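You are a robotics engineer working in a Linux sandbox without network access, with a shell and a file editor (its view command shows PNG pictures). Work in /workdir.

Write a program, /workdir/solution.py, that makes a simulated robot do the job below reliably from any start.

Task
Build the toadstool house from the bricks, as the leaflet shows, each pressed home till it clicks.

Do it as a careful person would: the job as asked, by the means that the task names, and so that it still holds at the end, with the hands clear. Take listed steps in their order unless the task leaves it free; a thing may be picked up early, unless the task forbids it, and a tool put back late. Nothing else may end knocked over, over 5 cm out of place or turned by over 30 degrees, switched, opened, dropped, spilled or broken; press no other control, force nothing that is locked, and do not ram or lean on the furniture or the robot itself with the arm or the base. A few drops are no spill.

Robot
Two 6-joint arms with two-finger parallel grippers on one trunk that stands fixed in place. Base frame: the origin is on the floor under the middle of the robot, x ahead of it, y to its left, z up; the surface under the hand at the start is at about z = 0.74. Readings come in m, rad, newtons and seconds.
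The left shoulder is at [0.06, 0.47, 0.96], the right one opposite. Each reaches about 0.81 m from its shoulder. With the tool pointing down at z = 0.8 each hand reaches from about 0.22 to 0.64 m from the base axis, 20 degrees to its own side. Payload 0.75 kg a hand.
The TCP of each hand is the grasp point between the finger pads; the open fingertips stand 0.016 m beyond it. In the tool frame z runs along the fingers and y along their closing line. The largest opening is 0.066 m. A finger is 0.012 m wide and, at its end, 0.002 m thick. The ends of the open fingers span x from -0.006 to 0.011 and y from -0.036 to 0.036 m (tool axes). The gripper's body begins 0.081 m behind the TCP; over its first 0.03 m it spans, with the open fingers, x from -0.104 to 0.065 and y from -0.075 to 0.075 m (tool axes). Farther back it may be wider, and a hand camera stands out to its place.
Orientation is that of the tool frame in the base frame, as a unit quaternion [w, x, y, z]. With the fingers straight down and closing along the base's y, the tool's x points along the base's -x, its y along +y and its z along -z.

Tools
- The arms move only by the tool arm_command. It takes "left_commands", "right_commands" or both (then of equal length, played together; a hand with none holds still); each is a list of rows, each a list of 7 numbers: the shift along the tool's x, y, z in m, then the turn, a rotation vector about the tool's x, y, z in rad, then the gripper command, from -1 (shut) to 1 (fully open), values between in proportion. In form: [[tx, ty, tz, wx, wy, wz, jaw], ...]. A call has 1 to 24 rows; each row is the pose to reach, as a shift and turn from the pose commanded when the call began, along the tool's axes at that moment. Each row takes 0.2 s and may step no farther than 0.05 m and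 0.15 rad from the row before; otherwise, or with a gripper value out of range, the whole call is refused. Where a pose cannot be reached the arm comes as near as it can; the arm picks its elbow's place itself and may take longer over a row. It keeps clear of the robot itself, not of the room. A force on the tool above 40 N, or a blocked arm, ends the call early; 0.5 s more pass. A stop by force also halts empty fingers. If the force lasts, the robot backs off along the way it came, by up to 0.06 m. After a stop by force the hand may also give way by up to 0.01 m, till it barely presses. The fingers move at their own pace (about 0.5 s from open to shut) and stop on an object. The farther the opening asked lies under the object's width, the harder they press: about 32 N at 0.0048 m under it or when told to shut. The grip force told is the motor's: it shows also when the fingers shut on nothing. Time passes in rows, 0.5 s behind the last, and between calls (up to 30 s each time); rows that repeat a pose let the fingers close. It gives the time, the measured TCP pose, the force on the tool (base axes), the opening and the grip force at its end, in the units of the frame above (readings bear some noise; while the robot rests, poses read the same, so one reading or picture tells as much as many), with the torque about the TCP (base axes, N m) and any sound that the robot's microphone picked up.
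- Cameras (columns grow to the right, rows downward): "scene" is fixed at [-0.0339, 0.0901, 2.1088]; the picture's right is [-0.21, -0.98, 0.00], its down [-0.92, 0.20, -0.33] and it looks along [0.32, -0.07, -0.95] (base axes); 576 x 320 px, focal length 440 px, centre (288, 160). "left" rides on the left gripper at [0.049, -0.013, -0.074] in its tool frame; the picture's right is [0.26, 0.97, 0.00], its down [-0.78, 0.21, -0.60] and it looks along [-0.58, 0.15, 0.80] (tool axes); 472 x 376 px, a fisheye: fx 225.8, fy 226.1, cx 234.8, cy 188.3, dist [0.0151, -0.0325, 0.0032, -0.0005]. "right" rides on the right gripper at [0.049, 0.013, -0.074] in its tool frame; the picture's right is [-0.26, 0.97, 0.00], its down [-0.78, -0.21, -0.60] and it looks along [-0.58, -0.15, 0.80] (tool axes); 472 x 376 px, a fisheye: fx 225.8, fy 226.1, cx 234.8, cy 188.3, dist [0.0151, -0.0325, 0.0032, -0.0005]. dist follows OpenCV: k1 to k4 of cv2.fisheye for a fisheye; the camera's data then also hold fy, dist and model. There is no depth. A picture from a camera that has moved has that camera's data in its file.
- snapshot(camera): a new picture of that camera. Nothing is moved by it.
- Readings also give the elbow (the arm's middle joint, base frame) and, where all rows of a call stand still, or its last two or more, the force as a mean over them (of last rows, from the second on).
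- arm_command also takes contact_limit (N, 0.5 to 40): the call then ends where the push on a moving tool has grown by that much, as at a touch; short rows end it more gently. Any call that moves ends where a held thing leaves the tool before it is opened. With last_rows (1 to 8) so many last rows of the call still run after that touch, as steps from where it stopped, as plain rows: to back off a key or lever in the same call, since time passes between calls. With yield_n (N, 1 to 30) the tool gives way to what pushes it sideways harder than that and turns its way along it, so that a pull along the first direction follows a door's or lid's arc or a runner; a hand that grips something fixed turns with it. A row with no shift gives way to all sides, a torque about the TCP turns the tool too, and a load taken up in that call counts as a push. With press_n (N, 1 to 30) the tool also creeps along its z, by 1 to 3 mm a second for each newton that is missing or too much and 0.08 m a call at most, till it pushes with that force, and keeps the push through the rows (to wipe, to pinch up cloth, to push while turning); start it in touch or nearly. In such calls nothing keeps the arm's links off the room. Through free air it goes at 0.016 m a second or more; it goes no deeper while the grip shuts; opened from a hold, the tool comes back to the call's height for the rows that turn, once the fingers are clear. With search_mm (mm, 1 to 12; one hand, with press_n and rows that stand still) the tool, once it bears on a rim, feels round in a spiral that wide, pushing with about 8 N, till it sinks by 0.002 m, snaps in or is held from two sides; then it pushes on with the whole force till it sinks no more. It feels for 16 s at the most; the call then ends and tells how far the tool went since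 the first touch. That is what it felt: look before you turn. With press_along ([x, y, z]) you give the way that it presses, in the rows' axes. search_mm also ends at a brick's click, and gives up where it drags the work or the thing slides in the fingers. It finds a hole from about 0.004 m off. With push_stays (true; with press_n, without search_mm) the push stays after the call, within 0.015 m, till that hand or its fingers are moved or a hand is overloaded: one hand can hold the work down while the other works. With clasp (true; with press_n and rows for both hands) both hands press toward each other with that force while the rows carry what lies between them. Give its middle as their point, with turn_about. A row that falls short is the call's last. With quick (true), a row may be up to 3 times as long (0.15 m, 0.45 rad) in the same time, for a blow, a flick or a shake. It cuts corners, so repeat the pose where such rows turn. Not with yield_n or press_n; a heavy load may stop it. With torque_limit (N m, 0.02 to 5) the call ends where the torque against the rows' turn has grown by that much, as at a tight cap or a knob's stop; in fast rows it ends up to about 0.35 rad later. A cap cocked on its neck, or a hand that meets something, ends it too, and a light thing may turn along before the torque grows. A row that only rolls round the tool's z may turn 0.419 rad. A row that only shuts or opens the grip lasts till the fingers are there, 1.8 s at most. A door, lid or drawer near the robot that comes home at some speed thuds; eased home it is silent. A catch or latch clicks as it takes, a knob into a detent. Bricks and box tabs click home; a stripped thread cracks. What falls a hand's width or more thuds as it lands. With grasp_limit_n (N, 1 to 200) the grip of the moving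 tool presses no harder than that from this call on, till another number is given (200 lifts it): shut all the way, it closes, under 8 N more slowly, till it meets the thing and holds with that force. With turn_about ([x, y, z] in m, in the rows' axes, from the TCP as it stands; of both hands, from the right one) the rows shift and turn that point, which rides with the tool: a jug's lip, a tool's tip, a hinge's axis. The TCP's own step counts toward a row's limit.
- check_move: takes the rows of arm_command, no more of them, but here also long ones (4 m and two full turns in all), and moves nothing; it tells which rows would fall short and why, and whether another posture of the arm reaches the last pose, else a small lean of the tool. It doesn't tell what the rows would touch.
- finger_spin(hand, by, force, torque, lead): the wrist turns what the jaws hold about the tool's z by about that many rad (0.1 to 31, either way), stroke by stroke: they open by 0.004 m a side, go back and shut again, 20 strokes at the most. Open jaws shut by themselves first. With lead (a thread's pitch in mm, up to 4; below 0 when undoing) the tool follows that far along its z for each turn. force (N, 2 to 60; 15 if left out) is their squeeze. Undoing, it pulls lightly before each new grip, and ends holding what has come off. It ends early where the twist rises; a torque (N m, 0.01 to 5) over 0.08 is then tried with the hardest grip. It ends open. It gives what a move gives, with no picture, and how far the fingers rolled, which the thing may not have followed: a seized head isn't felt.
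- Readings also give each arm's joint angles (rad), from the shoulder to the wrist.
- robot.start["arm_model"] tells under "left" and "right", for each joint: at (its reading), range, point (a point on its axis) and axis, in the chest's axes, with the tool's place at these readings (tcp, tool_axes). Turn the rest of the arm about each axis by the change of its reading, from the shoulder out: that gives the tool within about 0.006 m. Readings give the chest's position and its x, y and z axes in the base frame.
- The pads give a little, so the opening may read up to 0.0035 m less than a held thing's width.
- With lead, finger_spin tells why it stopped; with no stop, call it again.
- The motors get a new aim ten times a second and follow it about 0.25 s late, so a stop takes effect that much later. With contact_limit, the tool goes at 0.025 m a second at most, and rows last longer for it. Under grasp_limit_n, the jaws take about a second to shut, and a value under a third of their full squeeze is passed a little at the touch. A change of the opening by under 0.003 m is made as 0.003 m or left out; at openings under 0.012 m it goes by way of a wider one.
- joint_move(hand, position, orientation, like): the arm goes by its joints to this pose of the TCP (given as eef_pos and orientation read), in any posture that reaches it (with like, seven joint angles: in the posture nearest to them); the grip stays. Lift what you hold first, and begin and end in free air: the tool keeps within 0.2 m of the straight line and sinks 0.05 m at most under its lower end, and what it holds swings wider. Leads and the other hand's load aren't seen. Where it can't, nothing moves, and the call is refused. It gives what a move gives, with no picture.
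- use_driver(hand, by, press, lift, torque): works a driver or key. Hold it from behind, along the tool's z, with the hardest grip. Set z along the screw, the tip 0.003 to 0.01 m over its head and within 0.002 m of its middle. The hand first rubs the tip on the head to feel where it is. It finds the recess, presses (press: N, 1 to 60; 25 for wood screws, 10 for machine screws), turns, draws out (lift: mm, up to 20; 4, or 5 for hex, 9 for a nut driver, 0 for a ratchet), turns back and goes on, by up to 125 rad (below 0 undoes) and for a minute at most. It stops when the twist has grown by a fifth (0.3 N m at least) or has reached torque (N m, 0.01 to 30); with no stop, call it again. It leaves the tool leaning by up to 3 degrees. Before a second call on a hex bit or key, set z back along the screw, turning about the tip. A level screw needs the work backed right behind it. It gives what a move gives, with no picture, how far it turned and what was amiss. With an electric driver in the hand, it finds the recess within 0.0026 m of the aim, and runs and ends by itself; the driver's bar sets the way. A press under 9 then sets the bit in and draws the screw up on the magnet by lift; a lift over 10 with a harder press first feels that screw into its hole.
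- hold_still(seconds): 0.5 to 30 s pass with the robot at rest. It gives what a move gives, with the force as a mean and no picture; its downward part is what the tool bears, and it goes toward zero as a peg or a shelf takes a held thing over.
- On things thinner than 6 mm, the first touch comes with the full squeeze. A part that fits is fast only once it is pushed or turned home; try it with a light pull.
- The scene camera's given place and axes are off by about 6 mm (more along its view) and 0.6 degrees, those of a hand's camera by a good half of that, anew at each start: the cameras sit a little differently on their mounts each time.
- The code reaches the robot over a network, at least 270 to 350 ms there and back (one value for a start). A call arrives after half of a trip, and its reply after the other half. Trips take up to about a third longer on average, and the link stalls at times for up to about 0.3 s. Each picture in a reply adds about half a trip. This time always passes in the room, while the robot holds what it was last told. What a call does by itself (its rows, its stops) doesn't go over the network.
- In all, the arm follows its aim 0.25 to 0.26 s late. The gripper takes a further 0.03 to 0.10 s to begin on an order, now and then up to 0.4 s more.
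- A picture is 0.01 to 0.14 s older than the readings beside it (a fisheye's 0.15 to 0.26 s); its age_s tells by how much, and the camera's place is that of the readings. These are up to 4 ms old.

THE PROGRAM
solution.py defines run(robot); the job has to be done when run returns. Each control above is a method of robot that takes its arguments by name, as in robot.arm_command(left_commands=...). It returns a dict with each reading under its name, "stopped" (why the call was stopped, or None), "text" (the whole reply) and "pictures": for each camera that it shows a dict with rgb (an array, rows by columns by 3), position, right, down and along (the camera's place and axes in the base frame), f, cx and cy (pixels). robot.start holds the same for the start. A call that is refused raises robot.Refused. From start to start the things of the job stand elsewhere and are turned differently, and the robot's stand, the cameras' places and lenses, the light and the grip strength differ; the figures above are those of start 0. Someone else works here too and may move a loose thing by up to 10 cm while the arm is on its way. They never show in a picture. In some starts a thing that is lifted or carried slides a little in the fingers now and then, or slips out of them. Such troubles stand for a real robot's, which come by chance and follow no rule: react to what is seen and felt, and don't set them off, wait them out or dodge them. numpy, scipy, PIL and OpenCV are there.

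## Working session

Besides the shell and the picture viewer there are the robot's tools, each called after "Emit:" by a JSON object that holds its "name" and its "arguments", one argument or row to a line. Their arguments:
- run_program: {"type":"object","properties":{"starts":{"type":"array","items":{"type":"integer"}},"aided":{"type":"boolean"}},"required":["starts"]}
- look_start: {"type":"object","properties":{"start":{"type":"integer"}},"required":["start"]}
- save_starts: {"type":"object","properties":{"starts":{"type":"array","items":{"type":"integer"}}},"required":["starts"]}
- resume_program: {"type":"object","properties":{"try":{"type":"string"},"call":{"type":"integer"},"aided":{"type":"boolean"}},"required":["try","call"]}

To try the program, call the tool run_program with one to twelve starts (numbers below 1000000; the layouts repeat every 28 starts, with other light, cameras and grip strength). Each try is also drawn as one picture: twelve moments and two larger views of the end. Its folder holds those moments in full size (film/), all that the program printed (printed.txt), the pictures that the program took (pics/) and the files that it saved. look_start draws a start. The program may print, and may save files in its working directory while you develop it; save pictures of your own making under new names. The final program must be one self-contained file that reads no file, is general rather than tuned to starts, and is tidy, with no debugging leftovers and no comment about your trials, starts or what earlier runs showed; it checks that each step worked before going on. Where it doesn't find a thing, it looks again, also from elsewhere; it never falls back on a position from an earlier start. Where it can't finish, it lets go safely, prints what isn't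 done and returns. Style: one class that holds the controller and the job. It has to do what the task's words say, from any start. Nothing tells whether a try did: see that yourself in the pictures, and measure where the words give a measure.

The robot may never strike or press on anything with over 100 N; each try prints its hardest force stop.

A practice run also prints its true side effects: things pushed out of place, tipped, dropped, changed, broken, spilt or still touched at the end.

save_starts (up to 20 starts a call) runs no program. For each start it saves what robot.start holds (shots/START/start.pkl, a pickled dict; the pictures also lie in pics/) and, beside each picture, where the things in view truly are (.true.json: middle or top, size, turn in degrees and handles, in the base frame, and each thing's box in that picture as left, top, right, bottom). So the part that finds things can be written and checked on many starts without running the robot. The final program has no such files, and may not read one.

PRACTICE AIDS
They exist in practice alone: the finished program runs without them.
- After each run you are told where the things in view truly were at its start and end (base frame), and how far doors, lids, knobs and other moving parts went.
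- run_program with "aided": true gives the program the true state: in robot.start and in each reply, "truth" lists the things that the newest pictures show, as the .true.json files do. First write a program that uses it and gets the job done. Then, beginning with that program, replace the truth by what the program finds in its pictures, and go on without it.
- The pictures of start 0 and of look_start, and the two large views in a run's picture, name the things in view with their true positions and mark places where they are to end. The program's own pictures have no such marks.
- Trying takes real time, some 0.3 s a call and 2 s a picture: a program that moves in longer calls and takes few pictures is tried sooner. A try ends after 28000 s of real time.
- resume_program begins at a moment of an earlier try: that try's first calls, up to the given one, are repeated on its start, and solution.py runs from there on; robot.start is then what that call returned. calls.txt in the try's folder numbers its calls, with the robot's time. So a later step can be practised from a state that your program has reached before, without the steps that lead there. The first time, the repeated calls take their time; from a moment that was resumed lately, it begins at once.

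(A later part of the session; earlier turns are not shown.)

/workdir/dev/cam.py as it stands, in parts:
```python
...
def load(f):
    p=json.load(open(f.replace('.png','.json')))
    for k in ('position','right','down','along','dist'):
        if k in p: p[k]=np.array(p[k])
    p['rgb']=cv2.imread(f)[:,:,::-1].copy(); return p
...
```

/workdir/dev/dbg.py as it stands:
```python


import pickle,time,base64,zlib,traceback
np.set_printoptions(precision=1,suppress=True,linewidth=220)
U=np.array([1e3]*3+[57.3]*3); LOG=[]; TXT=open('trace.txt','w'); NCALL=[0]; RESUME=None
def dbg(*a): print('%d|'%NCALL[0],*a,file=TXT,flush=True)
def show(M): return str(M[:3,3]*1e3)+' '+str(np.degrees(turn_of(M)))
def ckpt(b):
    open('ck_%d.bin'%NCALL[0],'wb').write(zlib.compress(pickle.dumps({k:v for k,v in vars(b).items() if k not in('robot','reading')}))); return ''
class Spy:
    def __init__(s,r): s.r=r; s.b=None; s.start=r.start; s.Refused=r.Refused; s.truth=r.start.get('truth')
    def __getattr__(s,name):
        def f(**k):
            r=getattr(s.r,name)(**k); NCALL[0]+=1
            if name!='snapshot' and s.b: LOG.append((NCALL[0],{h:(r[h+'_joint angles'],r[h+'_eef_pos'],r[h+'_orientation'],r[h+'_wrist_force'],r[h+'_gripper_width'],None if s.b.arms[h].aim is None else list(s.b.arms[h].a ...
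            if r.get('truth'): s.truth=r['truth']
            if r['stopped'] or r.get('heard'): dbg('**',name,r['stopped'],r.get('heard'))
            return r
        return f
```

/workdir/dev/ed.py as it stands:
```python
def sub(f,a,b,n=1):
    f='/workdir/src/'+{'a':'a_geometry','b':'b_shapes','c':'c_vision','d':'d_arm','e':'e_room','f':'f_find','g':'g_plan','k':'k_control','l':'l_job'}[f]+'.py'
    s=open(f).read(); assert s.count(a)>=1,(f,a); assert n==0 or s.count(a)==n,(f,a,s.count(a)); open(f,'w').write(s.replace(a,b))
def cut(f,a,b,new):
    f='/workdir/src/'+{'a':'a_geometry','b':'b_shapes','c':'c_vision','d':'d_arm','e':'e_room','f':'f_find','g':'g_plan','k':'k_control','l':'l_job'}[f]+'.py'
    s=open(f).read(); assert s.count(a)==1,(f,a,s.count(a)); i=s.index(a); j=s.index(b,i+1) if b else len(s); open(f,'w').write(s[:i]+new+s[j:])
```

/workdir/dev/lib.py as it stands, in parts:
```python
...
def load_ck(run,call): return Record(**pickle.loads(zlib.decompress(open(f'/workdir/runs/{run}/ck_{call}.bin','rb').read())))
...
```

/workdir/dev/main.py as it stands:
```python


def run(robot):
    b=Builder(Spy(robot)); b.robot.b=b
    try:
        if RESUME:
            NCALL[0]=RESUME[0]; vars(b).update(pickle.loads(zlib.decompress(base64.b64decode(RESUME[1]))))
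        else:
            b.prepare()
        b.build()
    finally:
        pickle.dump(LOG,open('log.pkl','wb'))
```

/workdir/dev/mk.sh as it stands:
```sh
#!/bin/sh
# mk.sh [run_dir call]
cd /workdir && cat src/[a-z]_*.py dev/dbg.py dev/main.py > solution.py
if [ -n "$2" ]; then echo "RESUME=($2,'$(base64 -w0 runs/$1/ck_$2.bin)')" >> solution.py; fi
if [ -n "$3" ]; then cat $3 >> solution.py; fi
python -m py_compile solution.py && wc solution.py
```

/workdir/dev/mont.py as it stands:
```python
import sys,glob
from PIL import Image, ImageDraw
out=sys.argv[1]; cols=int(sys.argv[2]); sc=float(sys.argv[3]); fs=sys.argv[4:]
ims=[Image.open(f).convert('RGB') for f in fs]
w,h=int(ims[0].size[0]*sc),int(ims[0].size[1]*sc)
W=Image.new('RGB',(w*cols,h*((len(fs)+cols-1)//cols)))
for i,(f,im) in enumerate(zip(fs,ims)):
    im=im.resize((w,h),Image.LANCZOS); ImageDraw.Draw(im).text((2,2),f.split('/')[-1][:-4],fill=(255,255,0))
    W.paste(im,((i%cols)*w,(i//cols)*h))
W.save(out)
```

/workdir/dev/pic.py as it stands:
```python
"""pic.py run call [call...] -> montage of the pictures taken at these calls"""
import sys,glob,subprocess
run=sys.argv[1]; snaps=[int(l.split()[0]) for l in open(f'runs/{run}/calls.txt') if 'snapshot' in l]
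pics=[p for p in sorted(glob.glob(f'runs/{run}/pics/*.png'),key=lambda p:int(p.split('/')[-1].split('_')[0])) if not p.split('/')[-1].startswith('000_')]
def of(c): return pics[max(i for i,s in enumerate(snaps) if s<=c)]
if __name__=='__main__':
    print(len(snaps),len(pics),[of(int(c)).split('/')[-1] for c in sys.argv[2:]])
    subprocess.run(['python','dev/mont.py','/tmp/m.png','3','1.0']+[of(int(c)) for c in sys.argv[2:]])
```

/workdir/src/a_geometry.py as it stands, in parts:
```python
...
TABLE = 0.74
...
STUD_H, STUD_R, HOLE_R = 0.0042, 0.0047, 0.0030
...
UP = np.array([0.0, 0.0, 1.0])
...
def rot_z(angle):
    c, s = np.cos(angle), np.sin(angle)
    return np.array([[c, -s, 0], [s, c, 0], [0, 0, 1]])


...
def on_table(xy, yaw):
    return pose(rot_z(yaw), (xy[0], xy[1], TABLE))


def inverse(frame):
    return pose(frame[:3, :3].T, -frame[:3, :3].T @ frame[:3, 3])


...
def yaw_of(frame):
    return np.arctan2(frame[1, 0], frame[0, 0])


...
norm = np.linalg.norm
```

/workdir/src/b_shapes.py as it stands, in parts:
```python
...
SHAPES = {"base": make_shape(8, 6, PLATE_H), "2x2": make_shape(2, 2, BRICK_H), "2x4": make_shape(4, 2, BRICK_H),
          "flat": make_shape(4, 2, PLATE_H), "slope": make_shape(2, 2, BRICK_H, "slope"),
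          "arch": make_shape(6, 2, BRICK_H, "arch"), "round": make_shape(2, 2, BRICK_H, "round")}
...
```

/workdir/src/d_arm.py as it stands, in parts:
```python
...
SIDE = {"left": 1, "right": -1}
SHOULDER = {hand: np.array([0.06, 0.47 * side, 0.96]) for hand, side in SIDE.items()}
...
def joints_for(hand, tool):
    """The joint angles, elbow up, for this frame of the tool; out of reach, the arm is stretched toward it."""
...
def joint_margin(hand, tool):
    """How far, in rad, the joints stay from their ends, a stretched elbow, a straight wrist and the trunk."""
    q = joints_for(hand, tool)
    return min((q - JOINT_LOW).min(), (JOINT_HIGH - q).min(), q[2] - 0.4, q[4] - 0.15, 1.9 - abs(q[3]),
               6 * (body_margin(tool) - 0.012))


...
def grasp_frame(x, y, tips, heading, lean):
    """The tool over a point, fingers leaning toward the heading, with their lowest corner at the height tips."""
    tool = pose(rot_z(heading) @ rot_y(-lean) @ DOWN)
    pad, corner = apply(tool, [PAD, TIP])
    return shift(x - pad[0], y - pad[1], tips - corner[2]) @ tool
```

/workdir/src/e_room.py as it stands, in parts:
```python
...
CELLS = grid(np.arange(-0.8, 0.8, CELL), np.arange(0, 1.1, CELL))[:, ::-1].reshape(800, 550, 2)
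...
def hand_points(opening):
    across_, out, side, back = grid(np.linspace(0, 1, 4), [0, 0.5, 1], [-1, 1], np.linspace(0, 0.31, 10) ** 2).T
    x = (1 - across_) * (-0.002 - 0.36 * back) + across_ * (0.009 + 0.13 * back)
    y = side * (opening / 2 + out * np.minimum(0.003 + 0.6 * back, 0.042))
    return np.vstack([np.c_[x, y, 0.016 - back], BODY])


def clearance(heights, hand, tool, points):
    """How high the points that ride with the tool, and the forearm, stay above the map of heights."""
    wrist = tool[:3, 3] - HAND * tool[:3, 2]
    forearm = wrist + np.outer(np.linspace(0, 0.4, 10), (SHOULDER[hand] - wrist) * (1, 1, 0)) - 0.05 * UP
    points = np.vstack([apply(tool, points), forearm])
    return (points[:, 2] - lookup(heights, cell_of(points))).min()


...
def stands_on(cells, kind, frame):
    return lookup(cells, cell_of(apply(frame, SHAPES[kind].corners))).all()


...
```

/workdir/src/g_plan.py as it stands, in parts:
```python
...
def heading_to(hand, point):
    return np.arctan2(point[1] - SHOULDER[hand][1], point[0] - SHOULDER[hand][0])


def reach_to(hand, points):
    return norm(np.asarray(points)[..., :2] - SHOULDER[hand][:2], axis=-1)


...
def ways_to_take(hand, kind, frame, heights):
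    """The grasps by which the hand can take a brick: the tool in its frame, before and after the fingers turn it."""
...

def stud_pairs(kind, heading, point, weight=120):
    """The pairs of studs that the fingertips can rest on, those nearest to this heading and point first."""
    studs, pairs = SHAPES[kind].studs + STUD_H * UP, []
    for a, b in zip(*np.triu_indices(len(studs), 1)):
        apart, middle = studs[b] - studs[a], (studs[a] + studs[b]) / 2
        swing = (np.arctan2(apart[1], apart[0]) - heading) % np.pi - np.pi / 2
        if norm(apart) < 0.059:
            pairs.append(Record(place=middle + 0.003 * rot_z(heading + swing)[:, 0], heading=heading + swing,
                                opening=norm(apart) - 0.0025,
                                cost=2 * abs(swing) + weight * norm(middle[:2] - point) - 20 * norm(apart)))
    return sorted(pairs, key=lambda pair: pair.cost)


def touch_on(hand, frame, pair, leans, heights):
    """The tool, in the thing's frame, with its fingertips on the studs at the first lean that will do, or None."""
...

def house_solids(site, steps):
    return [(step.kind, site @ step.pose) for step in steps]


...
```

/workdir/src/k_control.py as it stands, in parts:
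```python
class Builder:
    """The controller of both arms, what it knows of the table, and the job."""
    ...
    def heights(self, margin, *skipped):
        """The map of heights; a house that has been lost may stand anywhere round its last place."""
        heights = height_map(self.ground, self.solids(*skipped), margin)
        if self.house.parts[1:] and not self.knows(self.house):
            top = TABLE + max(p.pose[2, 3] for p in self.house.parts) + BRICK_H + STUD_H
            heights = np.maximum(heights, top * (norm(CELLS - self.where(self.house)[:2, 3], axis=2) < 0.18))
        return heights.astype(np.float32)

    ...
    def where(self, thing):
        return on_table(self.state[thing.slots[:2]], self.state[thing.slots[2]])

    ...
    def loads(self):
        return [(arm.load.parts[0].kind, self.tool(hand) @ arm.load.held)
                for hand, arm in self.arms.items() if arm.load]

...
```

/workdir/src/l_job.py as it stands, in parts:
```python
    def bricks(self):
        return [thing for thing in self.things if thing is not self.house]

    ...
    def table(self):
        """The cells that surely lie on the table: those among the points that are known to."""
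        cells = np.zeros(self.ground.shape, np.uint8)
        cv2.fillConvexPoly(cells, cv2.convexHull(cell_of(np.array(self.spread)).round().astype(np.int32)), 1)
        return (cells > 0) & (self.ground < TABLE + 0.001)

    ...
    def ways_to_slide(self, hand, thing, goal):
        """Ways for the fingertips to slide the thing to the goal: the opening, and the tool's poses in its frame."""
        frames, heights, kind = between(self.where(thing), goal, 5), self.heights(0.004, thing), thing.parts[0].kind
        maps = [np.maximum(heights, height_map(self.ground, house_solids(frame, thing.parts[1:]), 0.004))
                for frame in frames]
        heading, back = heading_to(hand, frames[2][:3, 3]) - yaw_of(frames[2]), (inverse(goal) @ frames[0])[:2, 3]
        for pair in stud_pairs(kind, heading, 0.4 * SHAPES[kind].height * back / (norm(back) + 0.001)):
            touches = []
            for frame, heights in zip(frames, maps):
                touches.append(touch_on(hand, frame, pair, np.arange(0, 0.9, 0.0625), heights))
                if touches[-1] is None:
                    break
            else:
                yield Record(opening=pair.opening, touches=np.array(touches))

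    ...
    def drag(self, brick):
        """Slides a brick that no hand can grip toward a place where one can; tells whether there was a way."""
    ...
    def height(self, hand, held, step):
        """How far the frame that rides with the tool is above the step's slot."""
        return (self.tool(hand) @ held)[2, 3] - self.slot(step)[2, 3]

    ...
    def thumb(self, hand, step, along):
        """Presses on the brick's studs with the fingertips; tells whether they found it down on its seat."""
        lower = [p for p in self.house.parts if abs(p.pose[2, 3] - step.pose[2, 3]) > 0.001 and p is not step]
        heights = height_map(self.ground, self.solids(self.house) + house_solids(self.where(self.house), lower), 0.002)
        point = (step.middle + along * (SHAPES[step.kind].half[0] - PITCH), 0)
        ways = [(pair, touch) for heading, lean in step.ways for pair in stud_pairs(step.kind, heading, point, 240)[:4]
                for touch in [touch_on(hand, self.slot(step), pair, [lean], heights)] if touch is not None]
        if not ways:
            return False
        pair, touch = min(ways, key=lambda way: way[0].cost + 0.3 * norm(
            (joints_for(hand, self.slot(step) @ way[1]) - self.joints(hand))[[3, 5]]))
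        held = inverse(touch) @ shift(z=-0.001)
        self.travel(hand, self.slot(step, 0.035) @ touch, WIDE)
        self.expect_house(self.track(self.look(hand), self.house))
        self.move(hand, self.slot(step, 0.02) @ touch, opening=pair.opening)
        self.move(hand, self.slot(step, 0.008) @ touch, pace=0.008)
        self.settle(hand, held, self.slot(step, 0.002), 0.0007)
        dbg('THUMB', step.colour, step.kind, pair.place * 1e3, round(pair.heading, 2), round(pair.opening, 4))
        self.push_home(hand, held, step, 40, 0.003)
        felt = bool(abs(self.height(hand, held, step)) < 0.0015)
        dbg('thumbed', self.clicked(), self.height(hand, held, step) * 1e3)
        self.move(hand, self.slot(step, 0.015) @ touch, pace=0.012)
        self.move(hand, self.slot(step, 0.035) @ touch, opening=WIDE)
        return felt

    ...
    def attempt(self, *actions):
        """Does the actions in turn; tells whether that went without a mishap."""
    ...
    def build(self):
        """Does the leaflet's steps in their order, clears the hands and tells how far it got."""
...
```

View /workdir/runs/043_start108/film.png

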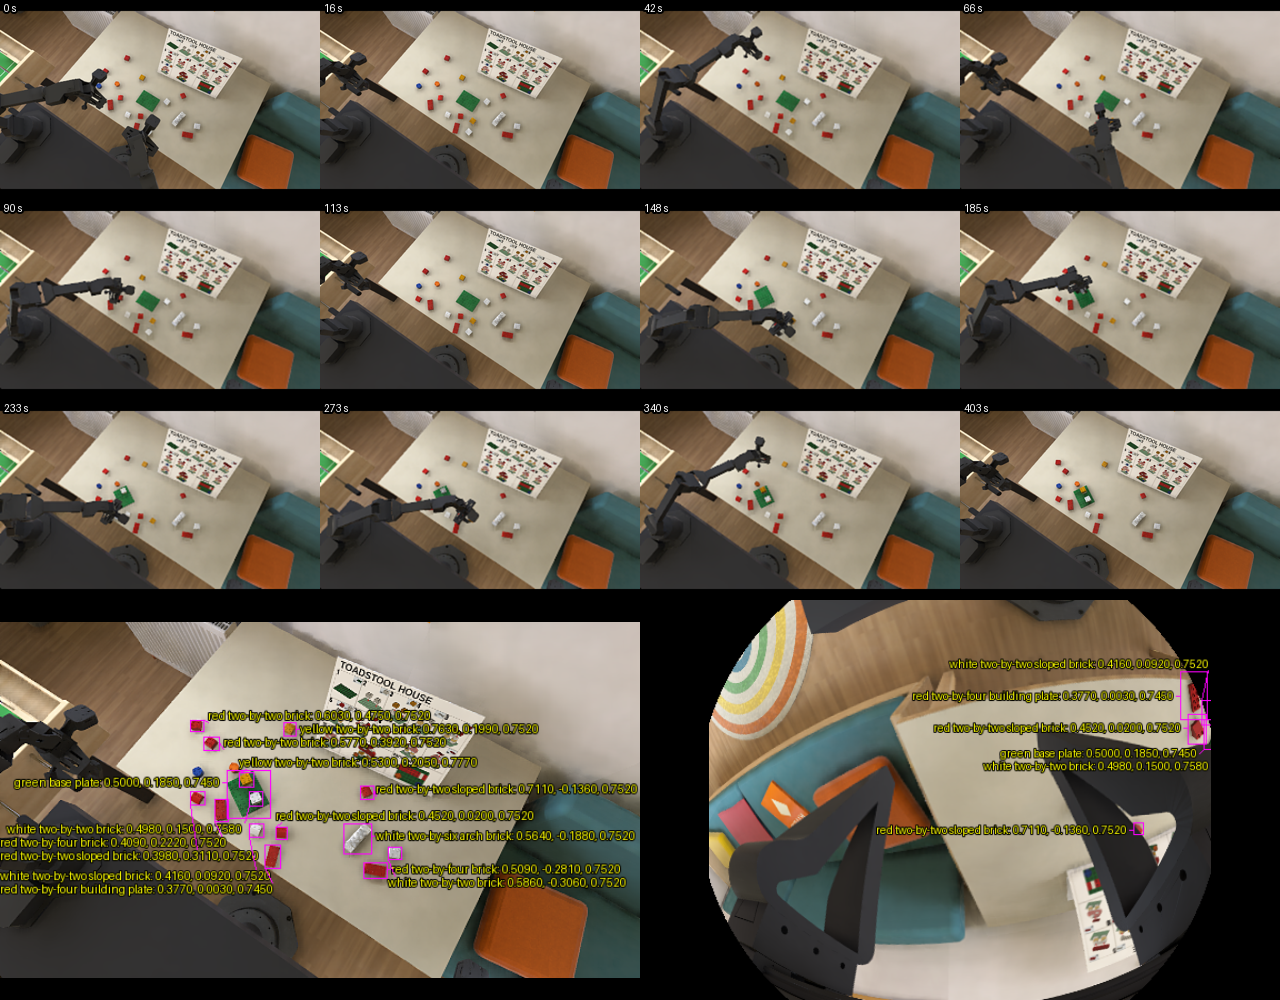

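```bash
cd /workdir; export OMP_NUM_THREADS=1 OPENBLAS_NUM_THREADS=1; grep -n 'yellow\|LEAFLET\|MAP' runs/043_start108/trace.txt | cut -c1-200 | head -20; cat dev/lib.py | head -30; cat > /tmp/r1.py <<'E'
exec(open('/workdir/dev/lib.py').read())
U=np.array([1e3]*3+[57.3]*3)
def dbg(*a): print(*a)
b=load_ck('043_start108',230)
y=[t for t in b.bricks() if t.parts[0].colour=='yellow'][0]; F=b.where(y); print(F[:2,3],np.degrees(yaw_of(F)),reach_to('left',F[:3,3]),np.degrees(heading_to('left',F[:3,3])))
print('leaflet',b.leaflet[:2,3],np.degrees(yaw_of(b.leaflet)), (inverse(b.leaflet)@F)[:2,3])
H=b.heights(0.004,y); flat=np.full_like(H,TABLE)
print('table',stands_on(b.table(),'2x2',F))
print('grasps',len(list(ways_to_take('left','2x2',F,H))),len(list(ways_to_take('left','2x2',F,flat))))
for pair in stud_pairs('2x2',heading_to('left',F[:3,3])-yaw_of(F),np.zeros(2)):
    out=[]
    for lean in np.arange(0.5,1.1,0.0625):
        t=F@grasp_frame(*pair.place,pair.heading,lean); out.append('%.2f/%.0f/%.0f'%(joint_margin('left',t),1e3*clearance(H,'left',t,hand_points(pair.opening)),1e3*clearance(flat,'left',t,hand_points(pair.opening))))
    print(pair.place.round(3),round(pair.heading,2),' '.join(out))
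E
python /tmp/r1.py
```

```text
4:13| LEAFLET 0.98 [ 790. -106.] 5.0
9:15| examine yellow [466.  -56.6] [('2x2', 169, 0.59, 1.0)]
10:15| fuse yellow 2x2 chi 0.1 match 0.59 col 1.00 n 154
42:27| examine yellow [673.4 168. ] [('2x2', 167, 0.56, 1.0)]
43:27| fuse yellow 2x2 chi 0.3 match 0.56 col 1.00 n 167
55:34| fuse yellow 2x2 chi 0.8 match 0.54 col 1.00 n 173
65:38| fuse yellow 2x2 chi 2.2 match 0.52 col 0.97 n 173
74:43| MAP [('gbase', [561, 44]), ('w2x2', [589, -302]), ('r2x4', [512, -278]), ('rslope', [713, -130]), ('w2x2', [620, -63]), ('warch', [566, -184]), ('y2x2', [672, 165]), ('r2x2', [734, 338]), ('r2x
75:45| LEAFLET 0.98 [ 790. -103.] 5.0
88:59| LEAFLET 0.98 [ 787. -103.] 5.0
89:61| fuse yellow 2x2 chi 0.6 match 0.59 col 1.00 n 154
93:61| MAP [('gbase', [561, 44]), ('w2x2', [589, -302]), ('r2x4', [512, -278]), ('rslope', [713, -130]), ('w2x2', [620, -63]), ('warch', [566, -184]), ('y2x2', [671, 165]), ('r2x2', [733, 338]), ('r2x
103:69| BRING yellow 2x2 [670.9 166.1] left 0.68 0.0 [504. 448.] 0.62
104:71| examine yellow [670.9 166.1] [('2x2', -94, 0.05, 0.0)]
105:71| forget yellow 2x2
106:71| examine yellow [759.9 208.8] [('2x2', 130, 0.49, 0.92)]
107:71| fuse yellow 2x2 chi 0.9 match 0.49 col 0.92 n 163
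111:73| fuse yellow 2x2 chi 1.8 match 0.70 col 0.99 n 165
163:139| STEP 3 yellow 2x2 260.1 clicks 2 
164:139| BRING yellow 2x2 [469.1 -55.6] left 0.54 0.0 [480. 448.] 0.63
import os,glob,pickle,json,time,sys
open('/tmp/all_%d.py'%os.getpid(),'w').write(_s:=''.join(open(_f).read() for _f in sorted(glob.glob(os.environ.get('SRC','/workdir/src')+'/[a-z]_*.py')))); exec(compile(_s,'/tmp/all_%d.py'%os.getpid(),'exec'))
np.set_printoptions(precision=1,suppress=True,linewidth=200)
def overlay(view,items,z=2,box=None,text=''):
    im=cv2.resize(view.lens['rgb'][:,:,::-1],None,fx=z,fy=z,interpolation=cv2.INTER_CUBIC).copy()
    for it in items:
        parts,frame=it[:2]; others=it[2] if len(it)>2 else (); masked=it[3] if len(it)>3 else True
        e=visible_edges(view,parts,frame,others,masked)
        if len(e)==0: continue
        P,uv,n=across(view,frame,e); off,tr=edge_offsets(view,uv,n,e,1.5)
        for q,o,t in zip(uv,off,tr):
            q=((q+0.5)*z-0.5).round().astype(int); cv2.circle(im,tuple(map(int,q)),1 if z>2 else 0,(255,255,0) if abs(o)<0.8 and t>0.3 else (255,0,255),-1)
    if box is not None: im=im[max(0,int(box[1]))*z:int(box[3])*z,max(0,int(box[0]))*z:int(box[2])*z].copy()
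    if text: cv2.putText(im,text,(2,12),0,0.42,(0,0,0),3); cv2.putText(im,text,(2,12),0,0.42,(0,255,255),1)
    return im
def sheet(ims,f,cols=4):
    h=max(i.shape[0] for i in ims); w=max(i.shape[1] for i in ims); W=np.zeros((h*((len(ims)+cols-1)//cols),w*cols,3),np.uint8)
    for k,i in enumerate(ims): W[k//cols*h:k//cols*h+i.shape[0],k%cols*w:k%cols*w+i.shape[1]]=i
    cv2.imwrite(f,W)
def show(M): return str(M[:3,3]*1e3)+' '+str(np.degrees(turn_of(M)))
KIND={'base plate':'base','two-by-two brick':'2x2','two-by-four brick':'2x4','building plate':'flat','sloped':'slope','arch':'arch','round':'round','leaflet':'leaflet'}
def kind_of(t): return t['name'].split()[0],[v for k,v in KIND.items() if k in t['name']][0]
import zlib
from PIL import Image
def load_pic(path):
    d=json.load(open(path[:-4]+'.json')); d['rgb']=np.array(Image.open(path).convert('RGB')); return d
def load_ck(run,call): return Record(**pickle.loads(zlib.decompress(open(f'/workdir/runs/{run}/ck_{call}.bin','rb').read())))
def pics_of(run):
    snaps=[int(l.split()[0]) for l in open(f'/workdir/runs/{run}/calls.txt') if 'snapshot' in l]
    pics=[p for p in sorted(glob.glob(f'/workdir/runs/{run}/pics/*.png'),key=lambda p:int(p.split('/')[-1].split('_')[0])) if not p.split('/')[-1].startswith('000_')]Traceback (most recent call last):
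  File "/tmp/r1.py", line 5, in <module>
    y=[t for t in b.bricks() if t.parts[0].colour=='yellow'][0]; F=b.where(y); print(F[:2,3],np.degrees(yaw_of(F)),reach_to('left',F[:3,3]),np.degrees(heading_to('left',F[:3,3])))
                  ^^^^^^^^
AttributeError: 'types.SimpleNamespace' object has no attribute 'bricks'. Did you mean: 'clicks'?
```

```bash
cd /workdir; export OMP_NUM_THREADS=1 OPENBLAS_NUM_THREADS=1; sed -i 's/^b=load_ck(.043_start108.,230)/b=Builder.__new__(Builder); vars(b).update(vars(load_ck("043_start108",230))); np.set_printoptions(precision=3)/' /tmp/r1.py; python /tmp/r1.py; grep -h -A1 'forget' runs/03[1-6]_*/trace.txt runs/040_*/trace.txt | grep -c forget
```

```text
[0.764 0.207] 4.081697338967253 0.7512074845466822 -20.525308202449914
leaflet [ 0.787 -0.103] 5.44309905374282 [0.006 0.31 ]
table False
grasps 0 0
[ 0.002 -0.002  0.023] -0.79 -0.09/23/23 -0.10/23/23 -0.11/23/23 -0.12/23/23 -0.14/23/23 -0.15/23/23 -0.17/23/23 -0.14/23/23 -0.10/17/17 -0.08/9/9
[-0.005 -0.     0.023] -0.0 -0.09/23/23 -0.10/23/23 -0.11/23/23 -0.12/23/23 -0.14/23/23 -0.15/23/23 -0.17/23/23 -0.13/23/23 -0.09/17/17 -0.08/9/9
[ 0.011 -0.     0.023] -0.0 -0.09/23/23 -0.10/23/23 -0.11/23/23 -0.12/23/23 -0.13/23/23 -0.15/23/23 -0.17/23/23 -0.18/23/23 -0.20/17/17 -0.22/9/9
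[0.002 0.002 0.023] 0.79 -0.09/23/23 -0.10/23/23 -0.11/23/23 -0.12/23/23 -0.13/23/23 -0.14/23/23 -0.16/23/23 -0.17/23/23 -0.19/17/17 -0.20/9/9
[ 0.    -0.011  0.023] -1.57 -0.09/23/23 -0.10/23/23 -0.11/23/23 -0.12/23/23 -0.13/23/23 -0.14/23/23 -0.16/23/23 -0.17/23/23 -0.19/17/17 -0.20/9/9
[0.    0.005 0.023] -1.57 -0.09/23/23 -0.10/23/23 -0.11/23/23 -0.12/23/23 -0.13/23/23 -0.14/23/23 -0.16/23/23 -0.17/23/23 -0.19/17/17 -0.20/9/9
99
```

```bash
cd /workdir; grep 'STEP\|MISHAP' runs/043_start85/trace.txt | cut -c1-100 | tail -6; awk '/STEP 17 /{f=1} f' runs/043_start85/trace.txt | grep -v 'settle\|fuse\|examine\|pick' | cut -c1-170 | head -90
```

```text
487| STEP 13 red slope 834.2 clicks 12 
521| STEP 14 white slope 906.0 clicks 13 
553| STEP 15 red flat 972.1 clicks 14 
592| STEP 16 orange round 1047.2 clicks 15 
630| STEP 17 blue round 1118.9 clicks 16 
788| MISHAP the brick doesn't stay home 
630| STEP 17 blue round 1118.9 clicks 16 
630| BRING blue round [598.4  93.9] left 0.54 0.0 [312. -20.] 0.58
636| gripped 30.200000000000003
639| put [ 0.1 -0.6  1.8 -0.2 -0.2  0.1]
648| gripped 30.5
652| held [ 0.6 -0.  -1.5  0.   0.   0. ] match 0.47 0.52 0.54 tilted by [-0.3 -0.3  0.3  0.3  0.5 -0.1]
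654| held [ 0.  0.  0.  0.  0. -0.] match 0.55 0.53 0.54 tilted by [-0.2 -0.2  0.4  0.6  0.2  0. ]
662| TRY 7 [-5.6 -6.9 26.4 -0.6 -4.3  4.1] [-2.6, -1.2, 8.0]
663| ** arm_command None pop, click
663| press 13 [ -8.4 -22.6  -6.9  -4.1  -5.4   8.1] [2.2, 2.2, 12.3]
664| press 19 [ -9.  -22.   -7.7  -2.1  -3.4   8.2] [4.4, 1.6, 18.3]
665| press 25 [ -5.7 -22.3 -10.8  -2.6  -7.1   7.7] [5.5, 2.9, 27.9]
667| held [-0. -0. -0. -0. -0.  0.] match 0.51 0.53 0.54 tilted by [-0.7 -0.9  0.8  0.4  1.  -0. ]
667| sunk [ 0.1  0.3 -0.7 -0.7 -0.3  0.5]
671| seat [-0.  -0.  -0.3  0.  -0.   0. ] match 0.56 col 0.97 n 75
683| THUMB blue round [-2.1  2.1 23.4] 2.36 0.0201
684| TRY 7 [ -2.9  -4.9 -11.6  -1.7   1.4  -3. ] [-5.0, -1.9, 4.7]
685| press 13 [ -1.   -7.2 -19.   -2.3  -1.4   0.1] [2.0, 1.2, 17.1]
686| thumbed False -1.4402980164719414
689| seat [ 0.  -0.  -0.1  0.  -0.   0. ] match 0.60 col 0.98 n 91
695| THUMB blue round [-2.1  2.1 23.4] 2.36 0.0201
696| TRY 7 [  5.3 -15.4 -12.1  -1.3  -1.9   0.3] [-4.6, -2.1, 4.2]
697| press 13 [  9.5 -15.3 -16.7  -3.8  -7.4   4.6] [-6.4, -1.0, 14.3]
698| press 19 [ 10.6 -15.5 -21.3  -4.1  -8.5   5.6] [-5.4, -0.2, 18.9]
699| thumbed False -1.6494001030823435
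702| seat [-0.  -0.  -0.5  0.  -0.  -0. ] match 0.62 col 0.97 n 90
708| THUMB blue round [-2.1  2.1 23.4] 2.36 0.0201
709| TRY 7 [  0.3  -8.3 -11.7   0.2  -1.7  -3. ] [-3.9, -1.9, 4.5]
710| press 13 [  4.1 -10.9 -16.2  -0.4  -4.7  -0.7] [1.5, 2.7, 16.4]
711| press 19 [  2.5 -11.4 -20.1   0.1  -6.4   0.2] [2.0, 3.9, 18.8]
712| thumbed False -1.5332982318928545
715| seat [-0.  -0.  -0.6  0.  -0.  -0. ] match 0.66 col 0.97 n 89
715| AGAIN
720| TRY 7 [ 9.4 11.  33.3  2.2 -3.1  1.5] [0.4, -1.1, 9.4]
721| press 13 [ 9.8 10.2 32.4  2.1 -3.3  1.7] [2.6, 2.6, 13.9]
722| press 19 [10.   5.7 31.5  0.5 -3.8  2.3] [-1.7, 0.8, 18.2]
725| held [ 0.8 -0.3  4.4 -0.2 -0.4 -0.2] match 0.19 0.19 0.50 tilted by [0. 0. 0. 0. 0. 0.]
725| raised -0.6758571712389694
727| held [ 0. -0.  0. -0. -0.  0.] match 0.51 0.45 0.48 tilted by [-0.6 -1.3  0.9 -0.2 -0.1  0.3]
727| untracked green base [452.3 -81. ] match 0.28 col 0.59 n 651
727| LIFTED
732| seat [-0.  -0.  -0.4  0.  -0.  -0. ] match 0.65 col 0.98 n 81
739| THUMB blue round [-2.1  2.1 23.4] 2.36 0.0201
740| TRY 7 [  5.7 -11.2 -11.5  -3.8  -0.1   2.4] [-3.7, -2.3, 4.8]
741| press 13 [ 11.2  -9.9 -17.4  -4.2  -3.3   4.3] [0.0, 2.2, 17.3]
742| press 19 [ 11.4 -10.9 -18.2  -4.7  -5.3   6.5] [-3.8, 0.4, 21.4]
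743| thumbed False -1.5000695543281317
746| seat [-0.  -0.  -0.4  0.  -0.  -0. ] match 0.60 col 0.98 n 85
754| THUMB blue round [-2.1  2.1 23.4] 2.36 0.0201
755| TRY 7 [ -1.2 -17.6 -11.8  -6.2   2.   -5.2] [-4.1, -2.7, 4.1]
756| press 13 [ -0.6 -18.9 -21.   -7.1  -0.7  -3.2] [-4.2, 0.0, 14.5]
757| thumbed False -1.6724657312127134
760| seat [ 0.  -0.  -0.4  0.   0.  -0. ] match 0.68 col 0.98 n 89
766| THUMB blue round [-2.1  2.1 23.4] 2.36 0.0201
767| TRY 7 [ -0.8 -14.3 -13.1  -1.4   1.1  -0.9] [-5.1, -2.5, 4.7]
768| press 13 [  3.4 -14.1 -21.   -2.6  -2.5   1.6] [-5.1, -1.2, 19.2]
769| thumbed False -1.6262753564735277
772| seat [-0.  -0.  -0.3  0.  -0.  -0. ] match 0.64 col 0.99 n 90
772| AGAIN
777| TRY 7 [ 1.3  1.2 32.5  0.9 -0.2  1.2] [-1.9, -1.8, 9.4]
778| press 13 [ 2.5 -1.3 31.8 -0.2 -1.2  1.2] [2.8, 2.2, 14.6]
779| press 19 [-2.4 -9.5 30.1 -3.6 -0.1  6.1] [5.5, 2.2, 18.3]
782| held [ 0.4  0.1  4.5 -0.5 -0.6  0.1] match 0.20 0.21 0.52 tilted by [0. 0. 0. 0. 0. 0.]
782| raised -0.4223841333227396
784| held [-0.  0. -0.  0. -0. -0.] match 0.48 0.50 0.53 tilted by [-0.  -0.   0.1  0.1 -0.   0.3]
784| untracked green base [450.6 -83.6] match 0.22 col 0.56 n 493
784| LIFTED
788| MISHAP the brick doesn't stay home 
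794| seat [-0.   0.  -0.3  0.  -0.  -0. ] match 0.69 col 0.99 n 67
800| THUMB blue round [-2.1  2.1 23.4] 2.36 0.0201
801| TRY 7 [ -0.6 -14.5 -11.9  -2.5  -1.4  -1.4] [-0.8, 0.7, 3.6]
802| press 13 [  1.1 -15.9 -18.1  -2.9  -3.6   0. ] [0.4, 2.9, 17.0]
803| thumbed False -1.4370766901423693
806| seat [ 0.  -0.  -0.2  0.   0.  -0. ] match 0.55 col 0.99 n 91
815| THUMB blue round [-2.1  2.1 23.4] 2.36 0.0201
816| TRY 7 [ -6.3 -10.8 -13.6  -3.4   0.4  -2.3] [-1.1, -0.1, 5.2]
817| press 13 [ -2.3 -10.4 -18.8  -5.   -3.9   0.5] [-3.2, -0.7, 17.0]
818| thumbed False -1.5919577239094096
821| seat [ 0.   0.  -0.5 -0.  -0.  -0. ] match 0.60 col 0.98 n 92
827| THUMB blue round [-2.1  2.1 23.4] 2.36 0.0201
828| TRY 7 [  2.1 -13.5 -13.   -3.6  -0.7  -3.4] [-4.1, -2.6, 4.4]
829| press 13 [  6.3 -13.6 -18.5  -4.2  -3.1  -0.9] [5.0, 2.7, 16.8]
830| thumbed False -1.4830496753504008
833| seat [-0.  -0.  -0.2  0.  -0.  -0. ] match 0.68 col 0.98 n 88
833| FINAL 16 
841| THUMB red flat [13.9  2.1 10.6] 2.36 0.0201
842| TRY 7 [-3.  -2.  -3.6 -1.8  0.8  1.5] [7.5, 6.4, 14.2]
843| press 13 [-2.8 -1.  -4.4 -2.6  0.9  1.4] [-9.6, -7.8, 12.8]
844| press 19 [-1.5  0.1 -5.2 -1.9 -0.3  1.7] [-7.0, -4.8, 18.7]
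845| CLIPPED time_s: 1473.5
```

```bash
cd /workdir; awk '/FINAL/{f=1} f' runs/043_start85/trace.txt | grep -v 'settle\|fuse\|examine\|pick\| press ' | grep '^[0-9]*|' | cut -c1-170; echo; grep -H 'pop' runs/03[1-6]_*/trace.txt runs/04[03]_*/trace.txt | cut -c6-100; awk '/STEP 16 /{f=1} /STEP 17 /{f=0} f' runs/043_start85/trace.txt | grep 'TRY\|press\|\*\*\|seat' | cut -c1-120; python dev/pic.py 043_start85 654 667 897
```

```text
833| FINAL 16 
841| THUMB red flat [13.9  2.1 10.6] 2.36 0.0201
842| TRY 7 [-3.  -2.  -3.6 -1.8  0.8  1.5] [7.5, 6.4, 14.2]
845| CLIPPED time_s: 1473.5
847| CLIPPED time_s: 1476.1
849| CLIPPED time_s: 1478.7
851| CLIPPED time_s: 1481.3
852| thumbed False 2.0881003539550136
858| THUMB red flat [-18.1   2.1  10.6] 2.36 0.0201
859| TRY 7 [-1.2 -5.6  3.6 -5.4 -0.1  0.5] [-10.6, -11.4, 3.9]
864| thumbed False 0.8367210603192898
873| THUMB orange round [-2.1 -2.1 23.4] -2.36 0.0201
874| TRY 7 [ 2.6  9.9 -8.9  5.2  3.4  9.8] [-1.3, -1.5, 4.0]
875| ** arm_command None click
876| thumbed True -1.2729149627705993
884| THUMB blue round [-2.1  2.1 23.4] 2.36 0.0201
885| TRY 7 [  3.2 -11.7  -9.2  -5.8   1.2  -0.8] [-4.0, -1.7, 3.8]
889| thumbed False -1.3263542271321205

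031_start15/trace.txt:319| ** joint_move None pop, click
033_start33/trace.txt:515| ** arm_command None pop
033_start51/trace.txt:660| ** arm_command None pop, pop
040_start76/trace.txt:575| ** arm_command None pop, pop
043_start85/trace.txt:663| ** arm_command None pop, click
624| TRY 7 [-4.7  1.8 29.3 -0.8  4.3  5.6] [-3.8, -5.0, 8.1]
625| ** arm_command None click
625| press 13 [-6.7 17.5  1.9  3.1  3.7  2.4] [1.6, 0.2, 11.9]
630| seat [ 0.   0.  -0.4 -0.   0.  -0. ] match 0.69 col 0.99 n 110
144 144 ['711_right.png', '724_right.png', '958_right.png']
```

View /tmp/m.png

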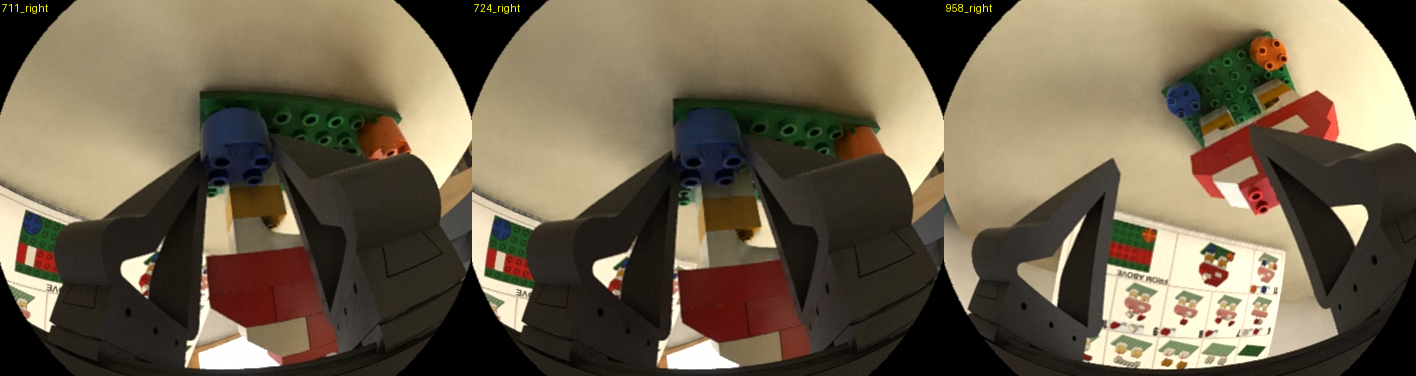

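```bash
cd /workdir; export OMP_NUM_THREADS=1 OPENBLAS_NUM_THREADS=1; cat > /tmp/r2.py <<'E'
exec(open('/workdir/dev/lib.py').read())
def dbg(*a): pass
b=Builder.__new__(Builder); vars(b).update(vars(load_ck("043_start108",230))); np.set_printoptions(precision=3)
flat=np.full(CELLS.shape[:2],TABLE,np.float32)
for name,z in (('stud top',0.0234),('side 12',0.012),('side 7.5',0.0075)):
  for need in (0.05,0.02,0.0):
    best=(0,)
    for lean in np.arange(0.5,1.2,0.025):
        for r in np.arange(0.68,0.79,0.001):
            t=on_table(SHOULDER['left'][:2]+(r,0),0)@grasp_frame(0,0,z,0,lean)
            if joint_margin('left',t)>need and clearance(flat,'left',t,hand_points(0.02))>0.002: best=max(best,(r,lean))
    print(name,need,np.round(best,3))
# present planner: farthest brick that it can handle, by its turn against the arm
for yaw in (0,0.13,0.26,0.39,0.52,0.65,0.78):
    g=s=0
    for r in np.arange(0.70,0.77,0.002):
        F=on_table(SHOULDER['left'][:2]+(r,0),yaw)
        if any(ways_to_take('left','2x2',F,flat)): g=r
        if any(touch_on('left',F,p,np.arange(0,0.9,0.0625),flat) is not None for p in stud_pairs('2x2',-yaw,np.zeros(2))): s=r
    print(yaw,round(g,3),round(s,3))
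# moves by the other person seen so far
import re
for d in sorted(glob.glob('/workdir/runs/03[1-6]_*')+glob.glob('/workdir/runs/04[03]_*')):
    pass
ALL=pickle.load(open('/workdir/dev/layouts.pkl','rb'))
R=np.array([min(reach_to(h,np.array(t[2])) for h in SIDE) for k in ALL for t in ALL[k]]); print(len(R),np.percentile(R,[50,90,95,99,100]))
rng=np.random.default_rng(0); P=np.array([t[2] for k in ALL for t in ALL[k]]); out=[]
for _ in range(300):
    a=rng.uniform(0,6.283,len(P)); Q=P+0.1*np.c_[np.cos(a),np.sin(a)]; out.append(np.minimum(reach_to('left',Q),reach_to('right',Q)))
out=np.concatenate(out); print([(x,round((out>x).mean()*100,2)) for x in (0.72,0.73,0.74,0.75,0.76,0.77)])
E
python /tmp/r2.py
```

```text
stud top 0.05 [0.74  0.925]
stud top 0.02 [0.749 0.975]
stud top 0.0 [0.753 1.   ]
side 12 0.05 [0.734 0.9  ]
side 12 0.02 [0.742 0.95 ]
side 12 0.0 [0.747 0.975]
side 7.5 0.05 [0.732 0.9  ]
side 7.5 0.02 [0.739 0.925]
side 7.5 0.0 [0.744 0.95 ]
0 0.744 0.742
0.13 0.744 0.74
0.26 0.744 0.734
0.39 0.742 0.726
0.52 0.744 0.726
0.65 0.74 0.732
0.78 0.734 0.734
504 [0.486 0.624 0.66  0.699 0.732]
[(0.72, np.float64(2.16)), (0.73, np.float64(1.69)), (0.74, np.float64(1.26)), (0.75, np.float64(0.92)), (0.76, np.float64(0.61)), (0.77, np.float64(0.37))]
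```

```bash
cd /workdir; export OMP_NUM_THREADS=1 OPENBLAS_NUM_THREADS=1; cp -r src bak/src_039; cat > /tmp/e4.py <<'E'
exec(open('/workdir/dev/ed.py').read())
cut('g','def stud_pairs(','def house_solids','''def stud_pairs(kind, heading, point, weight=120, skew=0.0):
    """The pairs of studs that the fingertips can rest on, up to skew off square; nearest to heading and point first."""
    studs, pairs = SHAPES[kind].studs + STUD_H * UP, []
    for a, b in zip(*np.triu_indices(len(studs), 1)):
        apart, middle = studs[b] - studs[a], (studs[a] + studs[b]) / 2
        swing = (np.arctan2(apart[1], apart[0]) - heading) % np.pi - np.pi / 2
        facing = heading + swing - np.clip(swing, -skew, skew)
        if norm(apart) < (0.02 if skew else 0.059):
            pairs.append(Record(place=middle + 0.003 * rot_z(facing)[:, 0], heading=facing,
                                opening=norm(apart) - 0.0025, margin=0.015 if skew else 0.05,
                                cost=2 * abs(swing) + weight * norm(middle[:2] - point) - 20 * norm(apart)))
    return sorted(pairs, key=lambda pair: pair.cost)


def touch_on(hand, frame, pair, leans, heights):
    """The tool, in the thing's frame, with its fingertips on the studs at the first lean that will do, or None."""
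    points = hand_points(pair.opening)
    for lean in leans:
        touch = grasp_frame(*pair.place, pair.heading, lean)
        if joint_margin(hand, frame @ touch) > pair.margin and clearance(heights, hand, frame @ touch, points) > 0.001:
            return touch
    return None


''')
sub('l','''        for pair in stud_pairs(kind, heading, 0.4 * SHAPES[kind].height * back / (norm(back) + 0.001)):
            touches = []
            for frame, heights in zip(frames, maps):
                touches.append(touch_on(hand, frame, pair, np.arange(0, 0.9, 0.0625), heights))
''','''        point = 0.4 * SHAPES[kind].height * back / (norm(back) + 0.001)
        stretched = [] if thing is self.house else stud_pairs(kind, heading, point, skew=0.5)
        for pair in stud_pairs(kind, heading, point) + stretched:
            touches = []
            for frame, heights in zip(frames, maps):
                touches.append(touch_on(hand, frame, pair, np.arange(0, 1.01, 0.0625), heights))
''')
sub('l','''felt = bool(abs(self.height(hand, held, step)) < 0.0015)''','''felt = bool(-0.002 < self.height(hand, held, step) < 0.0015)''')
E
python /tmp/e4.py; cat > /tmp/r3.py <<'E'
exec(open('/workdir/dev/lib.py').read())
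U=np.array([1e3]*3+[57.3]*3)
def dbg(*a): print(*a)
class B(Builder):
    def slide(s,hand,t,goal,way): print(hand,goal[:2,3]*1e3,way.opening,[np.arccos(-x[2,2]).round(2) for x in way.touches],way.touches[0][:3,3]*1e3, joints_for(hand,s.where(t)@way.touches[0]).round(2).tolist())
b=B.__new__(B); vars(b).update(vars(load_ck("043_start108",230)))
y=[t for t in b.bricks() if t.parts[0].colour=='yellow'][0]; print(b.drag(y))
E
python /tmp/r3.py; dev/mk.sh 043_start108 230
```

```text
DRAG left [763.5 206.6] [624.9 264. ] 0.9375073417361365
left [624.9 264. ] 0.0135 [np.float64(0.94), np.float64(0.62), np.float64(0.38), np.float64(0.19), np.float64(0.0)] [-12.3   1.9  40.1] [-0.37, 1.2, 0.76, 0.04, 0.24, -0.04]
True
  1955  12670 278522 solution.py
```

Emit:
{"name": "resume_program", "arguments": {
  "try": "043_start108",
  "call": 230
}}

```text
start 108: the program crashed; ended at 395 s after 0 calls; force stops 0; side effects: none; picture: runs/044_start108/film.png
truly, at the start (base frame, m): green base plate middle [0.561, 0.038, 0.745], turned -90.0 degrees; white two-by-two brick middle [0.4, -0.076, 0.752], turned -12.0 degrees; white two-by-two brick middle [0.618, -0.069, 0.752], turned 169.0 degrees; yellow two-by-two brick middle [0.468, -0.059, 0.752], turned 86.0 degrees; yellow two-by-two brick middle [0.672, 0.158, 0.752], turned 94.0 degrees; white two-by-six arch brick middle [0.564, -0.188, 0.752], turned 169.0 degrees; red two-by-four brick middle [0.409, 0.222, 0.752], turned -138.0 degrees; red two-by-four brick middle [0.509, -0.281, 0.752], turned 112.0 degrees; white two-by-two brick middle [0.586, -0.306, 0.752], turned -69.0 degrees; red two-by-two brick middle [0.577, 0.392, 0.752], turned -92.0 degrees; red two-by-two sloped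 brick middle [0.481, 0.198, 0.752], turned 117.0 degrees; red two-by-two sloped brick middle [0.452, 0.02, 0.752], turned -151.0 degrees; red two-by-two brick middle [0.737, 0.328, 0.752], turned 103.0 degrees; red two-by-two sloped brick middle [0.711, -0.136, 0.752], turned -35.0 degrees; white two-by-two sloped brick middle [0.416, 0.092, 0.752], turned -174.0 degrees; red two-by-four building plate middle [0.377, 0.003, 0.745], turned -160.0 degrees
truly, at the end (base frame, m): green base plate middle [0.5, 0.185, 0.745], turned -120.0 degrees; white two-by-two brick middle [0.53, 0.205, 0.758], turned 150.0 degrees; white two-by-two brick middle [0.498, 0.15, 0.758], turned 150.0 degrees; yellow two-by-two brick middle [0.53, 0.205, 0.777], turned -120.0 degrees; yellow two-by-two brick middle [0.763, 0.199, 0.752], turned 93.0 degrees; white two-by-six arch brick middle [0.564, -0.188, 0.752], turned 169.0 degrees; red two-by-four brick middle [0.409, 0.222, 0.752], turned -138.0 degrees; red two-by-four brick middle [0.509, -0.281, 0.752], turned 112.0 degrees; white two-by-two brick middle [0.586, -0.306, 0.752], turned -69.0 degrees; red two-by-two brick middle [0.577, 0.392, 0.752], turned -92.0 degrees; red two-by-two sloped brick middle [0.398, 0.311, 0.752], turned -177.0 degrees; red two-by-two sloped brick middle [0.452, 0.02, 0.752], turned -151.0 degrees; red two-by-two brick middle [0.603, 0.475, 0.752], turned 120.0 degrees; red two-by-two sloped brick middle [0.711, -0.136, 0.752], turned -35.0 degrees; white two-by-two sloped brick middle [0.416, 0.092, 0.752], turned -174.0 degrees; red two-by-four building plate middle [0.377, 0.003, 0.745], turned -160.0 degrees
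Traceback (most recent call last):
  File "solution.py", line 1946, in run
    b=Builder(Spy(robot)); b.robot.b=b
  File "solution.py", line 808, in __init__
    self.arms = {hand: self.new_arm(hand, index) for index, hand in enumerate(SIDE)}
                       ~~~~~~~~~~~~^^^^^^^^^^^^^
  File "solution.py", line 817, in new_arm
    mount = inverse(reading_pose(self.reading, hand)) @ given_pose(self.reading["pictures"][hand])
                                                                   ~~~~~~~~~~~~~~~~~~~~~~~~^^^^^^
KeyError: 'right'
```

```bash
cd /workdir; cat > dev/main.py <<'E'


def run(robot):
    spy=Spy(robot)
    try:
        if RESUME:
            b=spy.b=Builder.__new__(Builder); b.robot,b.reading=spy,robot.start
            NCALL[0]=RESUME[0]; vars(b).update(pickle.loads(zlib.decompress(base64.b64decode(RESUME[1]))))
        else:
            b=spy.b=Builder(spy); b.attempt(b.prepare)
        b.build()
    finally:
        pickle.dump(LOG,open('log.pkl','wb'))
E
echo "STEPS_ALL=STEPS
_ab=Builder.add_brick
def _add(s,step):
    if s.done>=4: raise SystemExit
    _ab(s,step)
Builder.add_brick=_add" > /tmp/x.py; dev/mk.sh 043_start108 230 /tmp/x.py
```

```text
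  1962  12682 278743 solution.py
```

Emit:
{"name": "resume_program", "arguments": {
  "try": "043_start108",
  "call": 230
}}

```text
start 108: the program ran to its end; ended at 446 s after 33 calls; force stops 0; side effects: none; picture: runs/045_start108/film.png
truly, at the start (base frame, m): green base plate middle [0.561, 0.038, 0.745], turned -90.0 degrees; white two-by-two brick middle [0.4, -0.076, 0.752], turned -12.0 degrees; white two-by-two brick middle [0.618, -0.069, 0.752], turned 169.0 degrees; yellow two-by-two brick middle [0.468, -0.059, 0.752], turned 86.0 degrees; yellow two-by-two brick middle [0.672, 0.158, 0.752], turned 94.0 degrees; white two-by-six arch brick middle [0.564, -0.188, 0.752], turned 169.0 degrees; red two-by-four brick middle [0.409, 0.222, 0.752], turned -138.0 degrees; red two-by-four brick middle [0.509, -0.281, 0.752], turned 112.0 degrees; white two-by-two brick middle [0.586, -0.306, 0.752], turned -69.0 degrees; red two-by-two brick middle [0.577, 0.392, 0.752], turned -92.0 degrees; red two-by-two sloped brick middle [0.481, 0.198, 0.752], turned 117.0 degrees; red two-by-two sloped brick middle [0.452, 0.02, 0.752], turned -151.0 degrees; red two-by-two brick middle [0.737, 0.328, 0.752], turned 103.0 degrees; red two-by-two sloped brick middle [0.711, -0.136, 0.752], turned -35.0 degrees; white two-by-two sloped brick middle [0.416, 0.092, 0.752], turned -174.0 degrees; red two-by-four building plate middle [0.377, 0.003, 0.745], turned -160.0 degrees
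truly, at the end (base frame, m): green base plate middle [0.5, 0.185, 0.745], turned -120.0 degrees; white two-by-two brick middle [0.53, 0.205, 0.758], turned 150.0 degrees; white two-by-two brick middle [0.498, 0.15, 0.758], turned 150.0 degrees; yellow two-by-two brick middle [0.53, 0.205, 0.777], turned -120.0 degrees; yellow two-by-two brick middle [0.766, 0.198, 0.752], turned 97.0 degrees; white two-by-six arch brick middle [0.564, -0.188, 0.752], turned 169.0 degrees; red two-by-four brick middle [0.409, 0.222, 0.752], turned -138.0 degrees; red two-by-four brick middle [0.509, -0.281, 0.752], turned 112.0 degrees; white two-by-two brick middle [0.586, -0.306, 0.752], turned -69.0 degrees; red two-by-two brick middle [0.577, 0.392, 0.752], turned -92.0 degrees; red two-by-two sloped brick middle [0.398, 0.311, 0.752], turned -177.0 degrees; red two-by-two sloped brick middle [0.452, 0.02, 0.752], turned -151.0 degrees; red two-by-two brick middle [0.603, 0.475, 0.752], turned 120.0 degrees; red two-by-two sloped brick middle [0.711, -0.136, 0.752], turned -35.0 degrees; white two-by-two sloped brick middle [0.416, 0.092, 0.752], turned -174.0 degrees; red two-by-four building plate middle [0.377, 0.003, 0.745], turned -160.0 degrees
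With 3 of 17 bricks built in: the yellow 2x2 can't be reached
With 3 of 17 bricks built in: the yellow 2x2 can't be reached
With 3 of 17 bricks built in: the yellow 2x2 can't be reached
With 3 of 17 bricks built in: the yellow 2x2 can't be reached
With 3 of 17 bricks built in: the yellow 2x2 can't be reached
With 3 of 17 bricks built in: the yellow 2x2 can't be reached
Not built in: yellow 2x2, white arch, red 2x4, red 2x4, white 2x2, red 2x2, red slope, red slope, red 2x2, red slope, white slope, red flat, orange round, blue round
```

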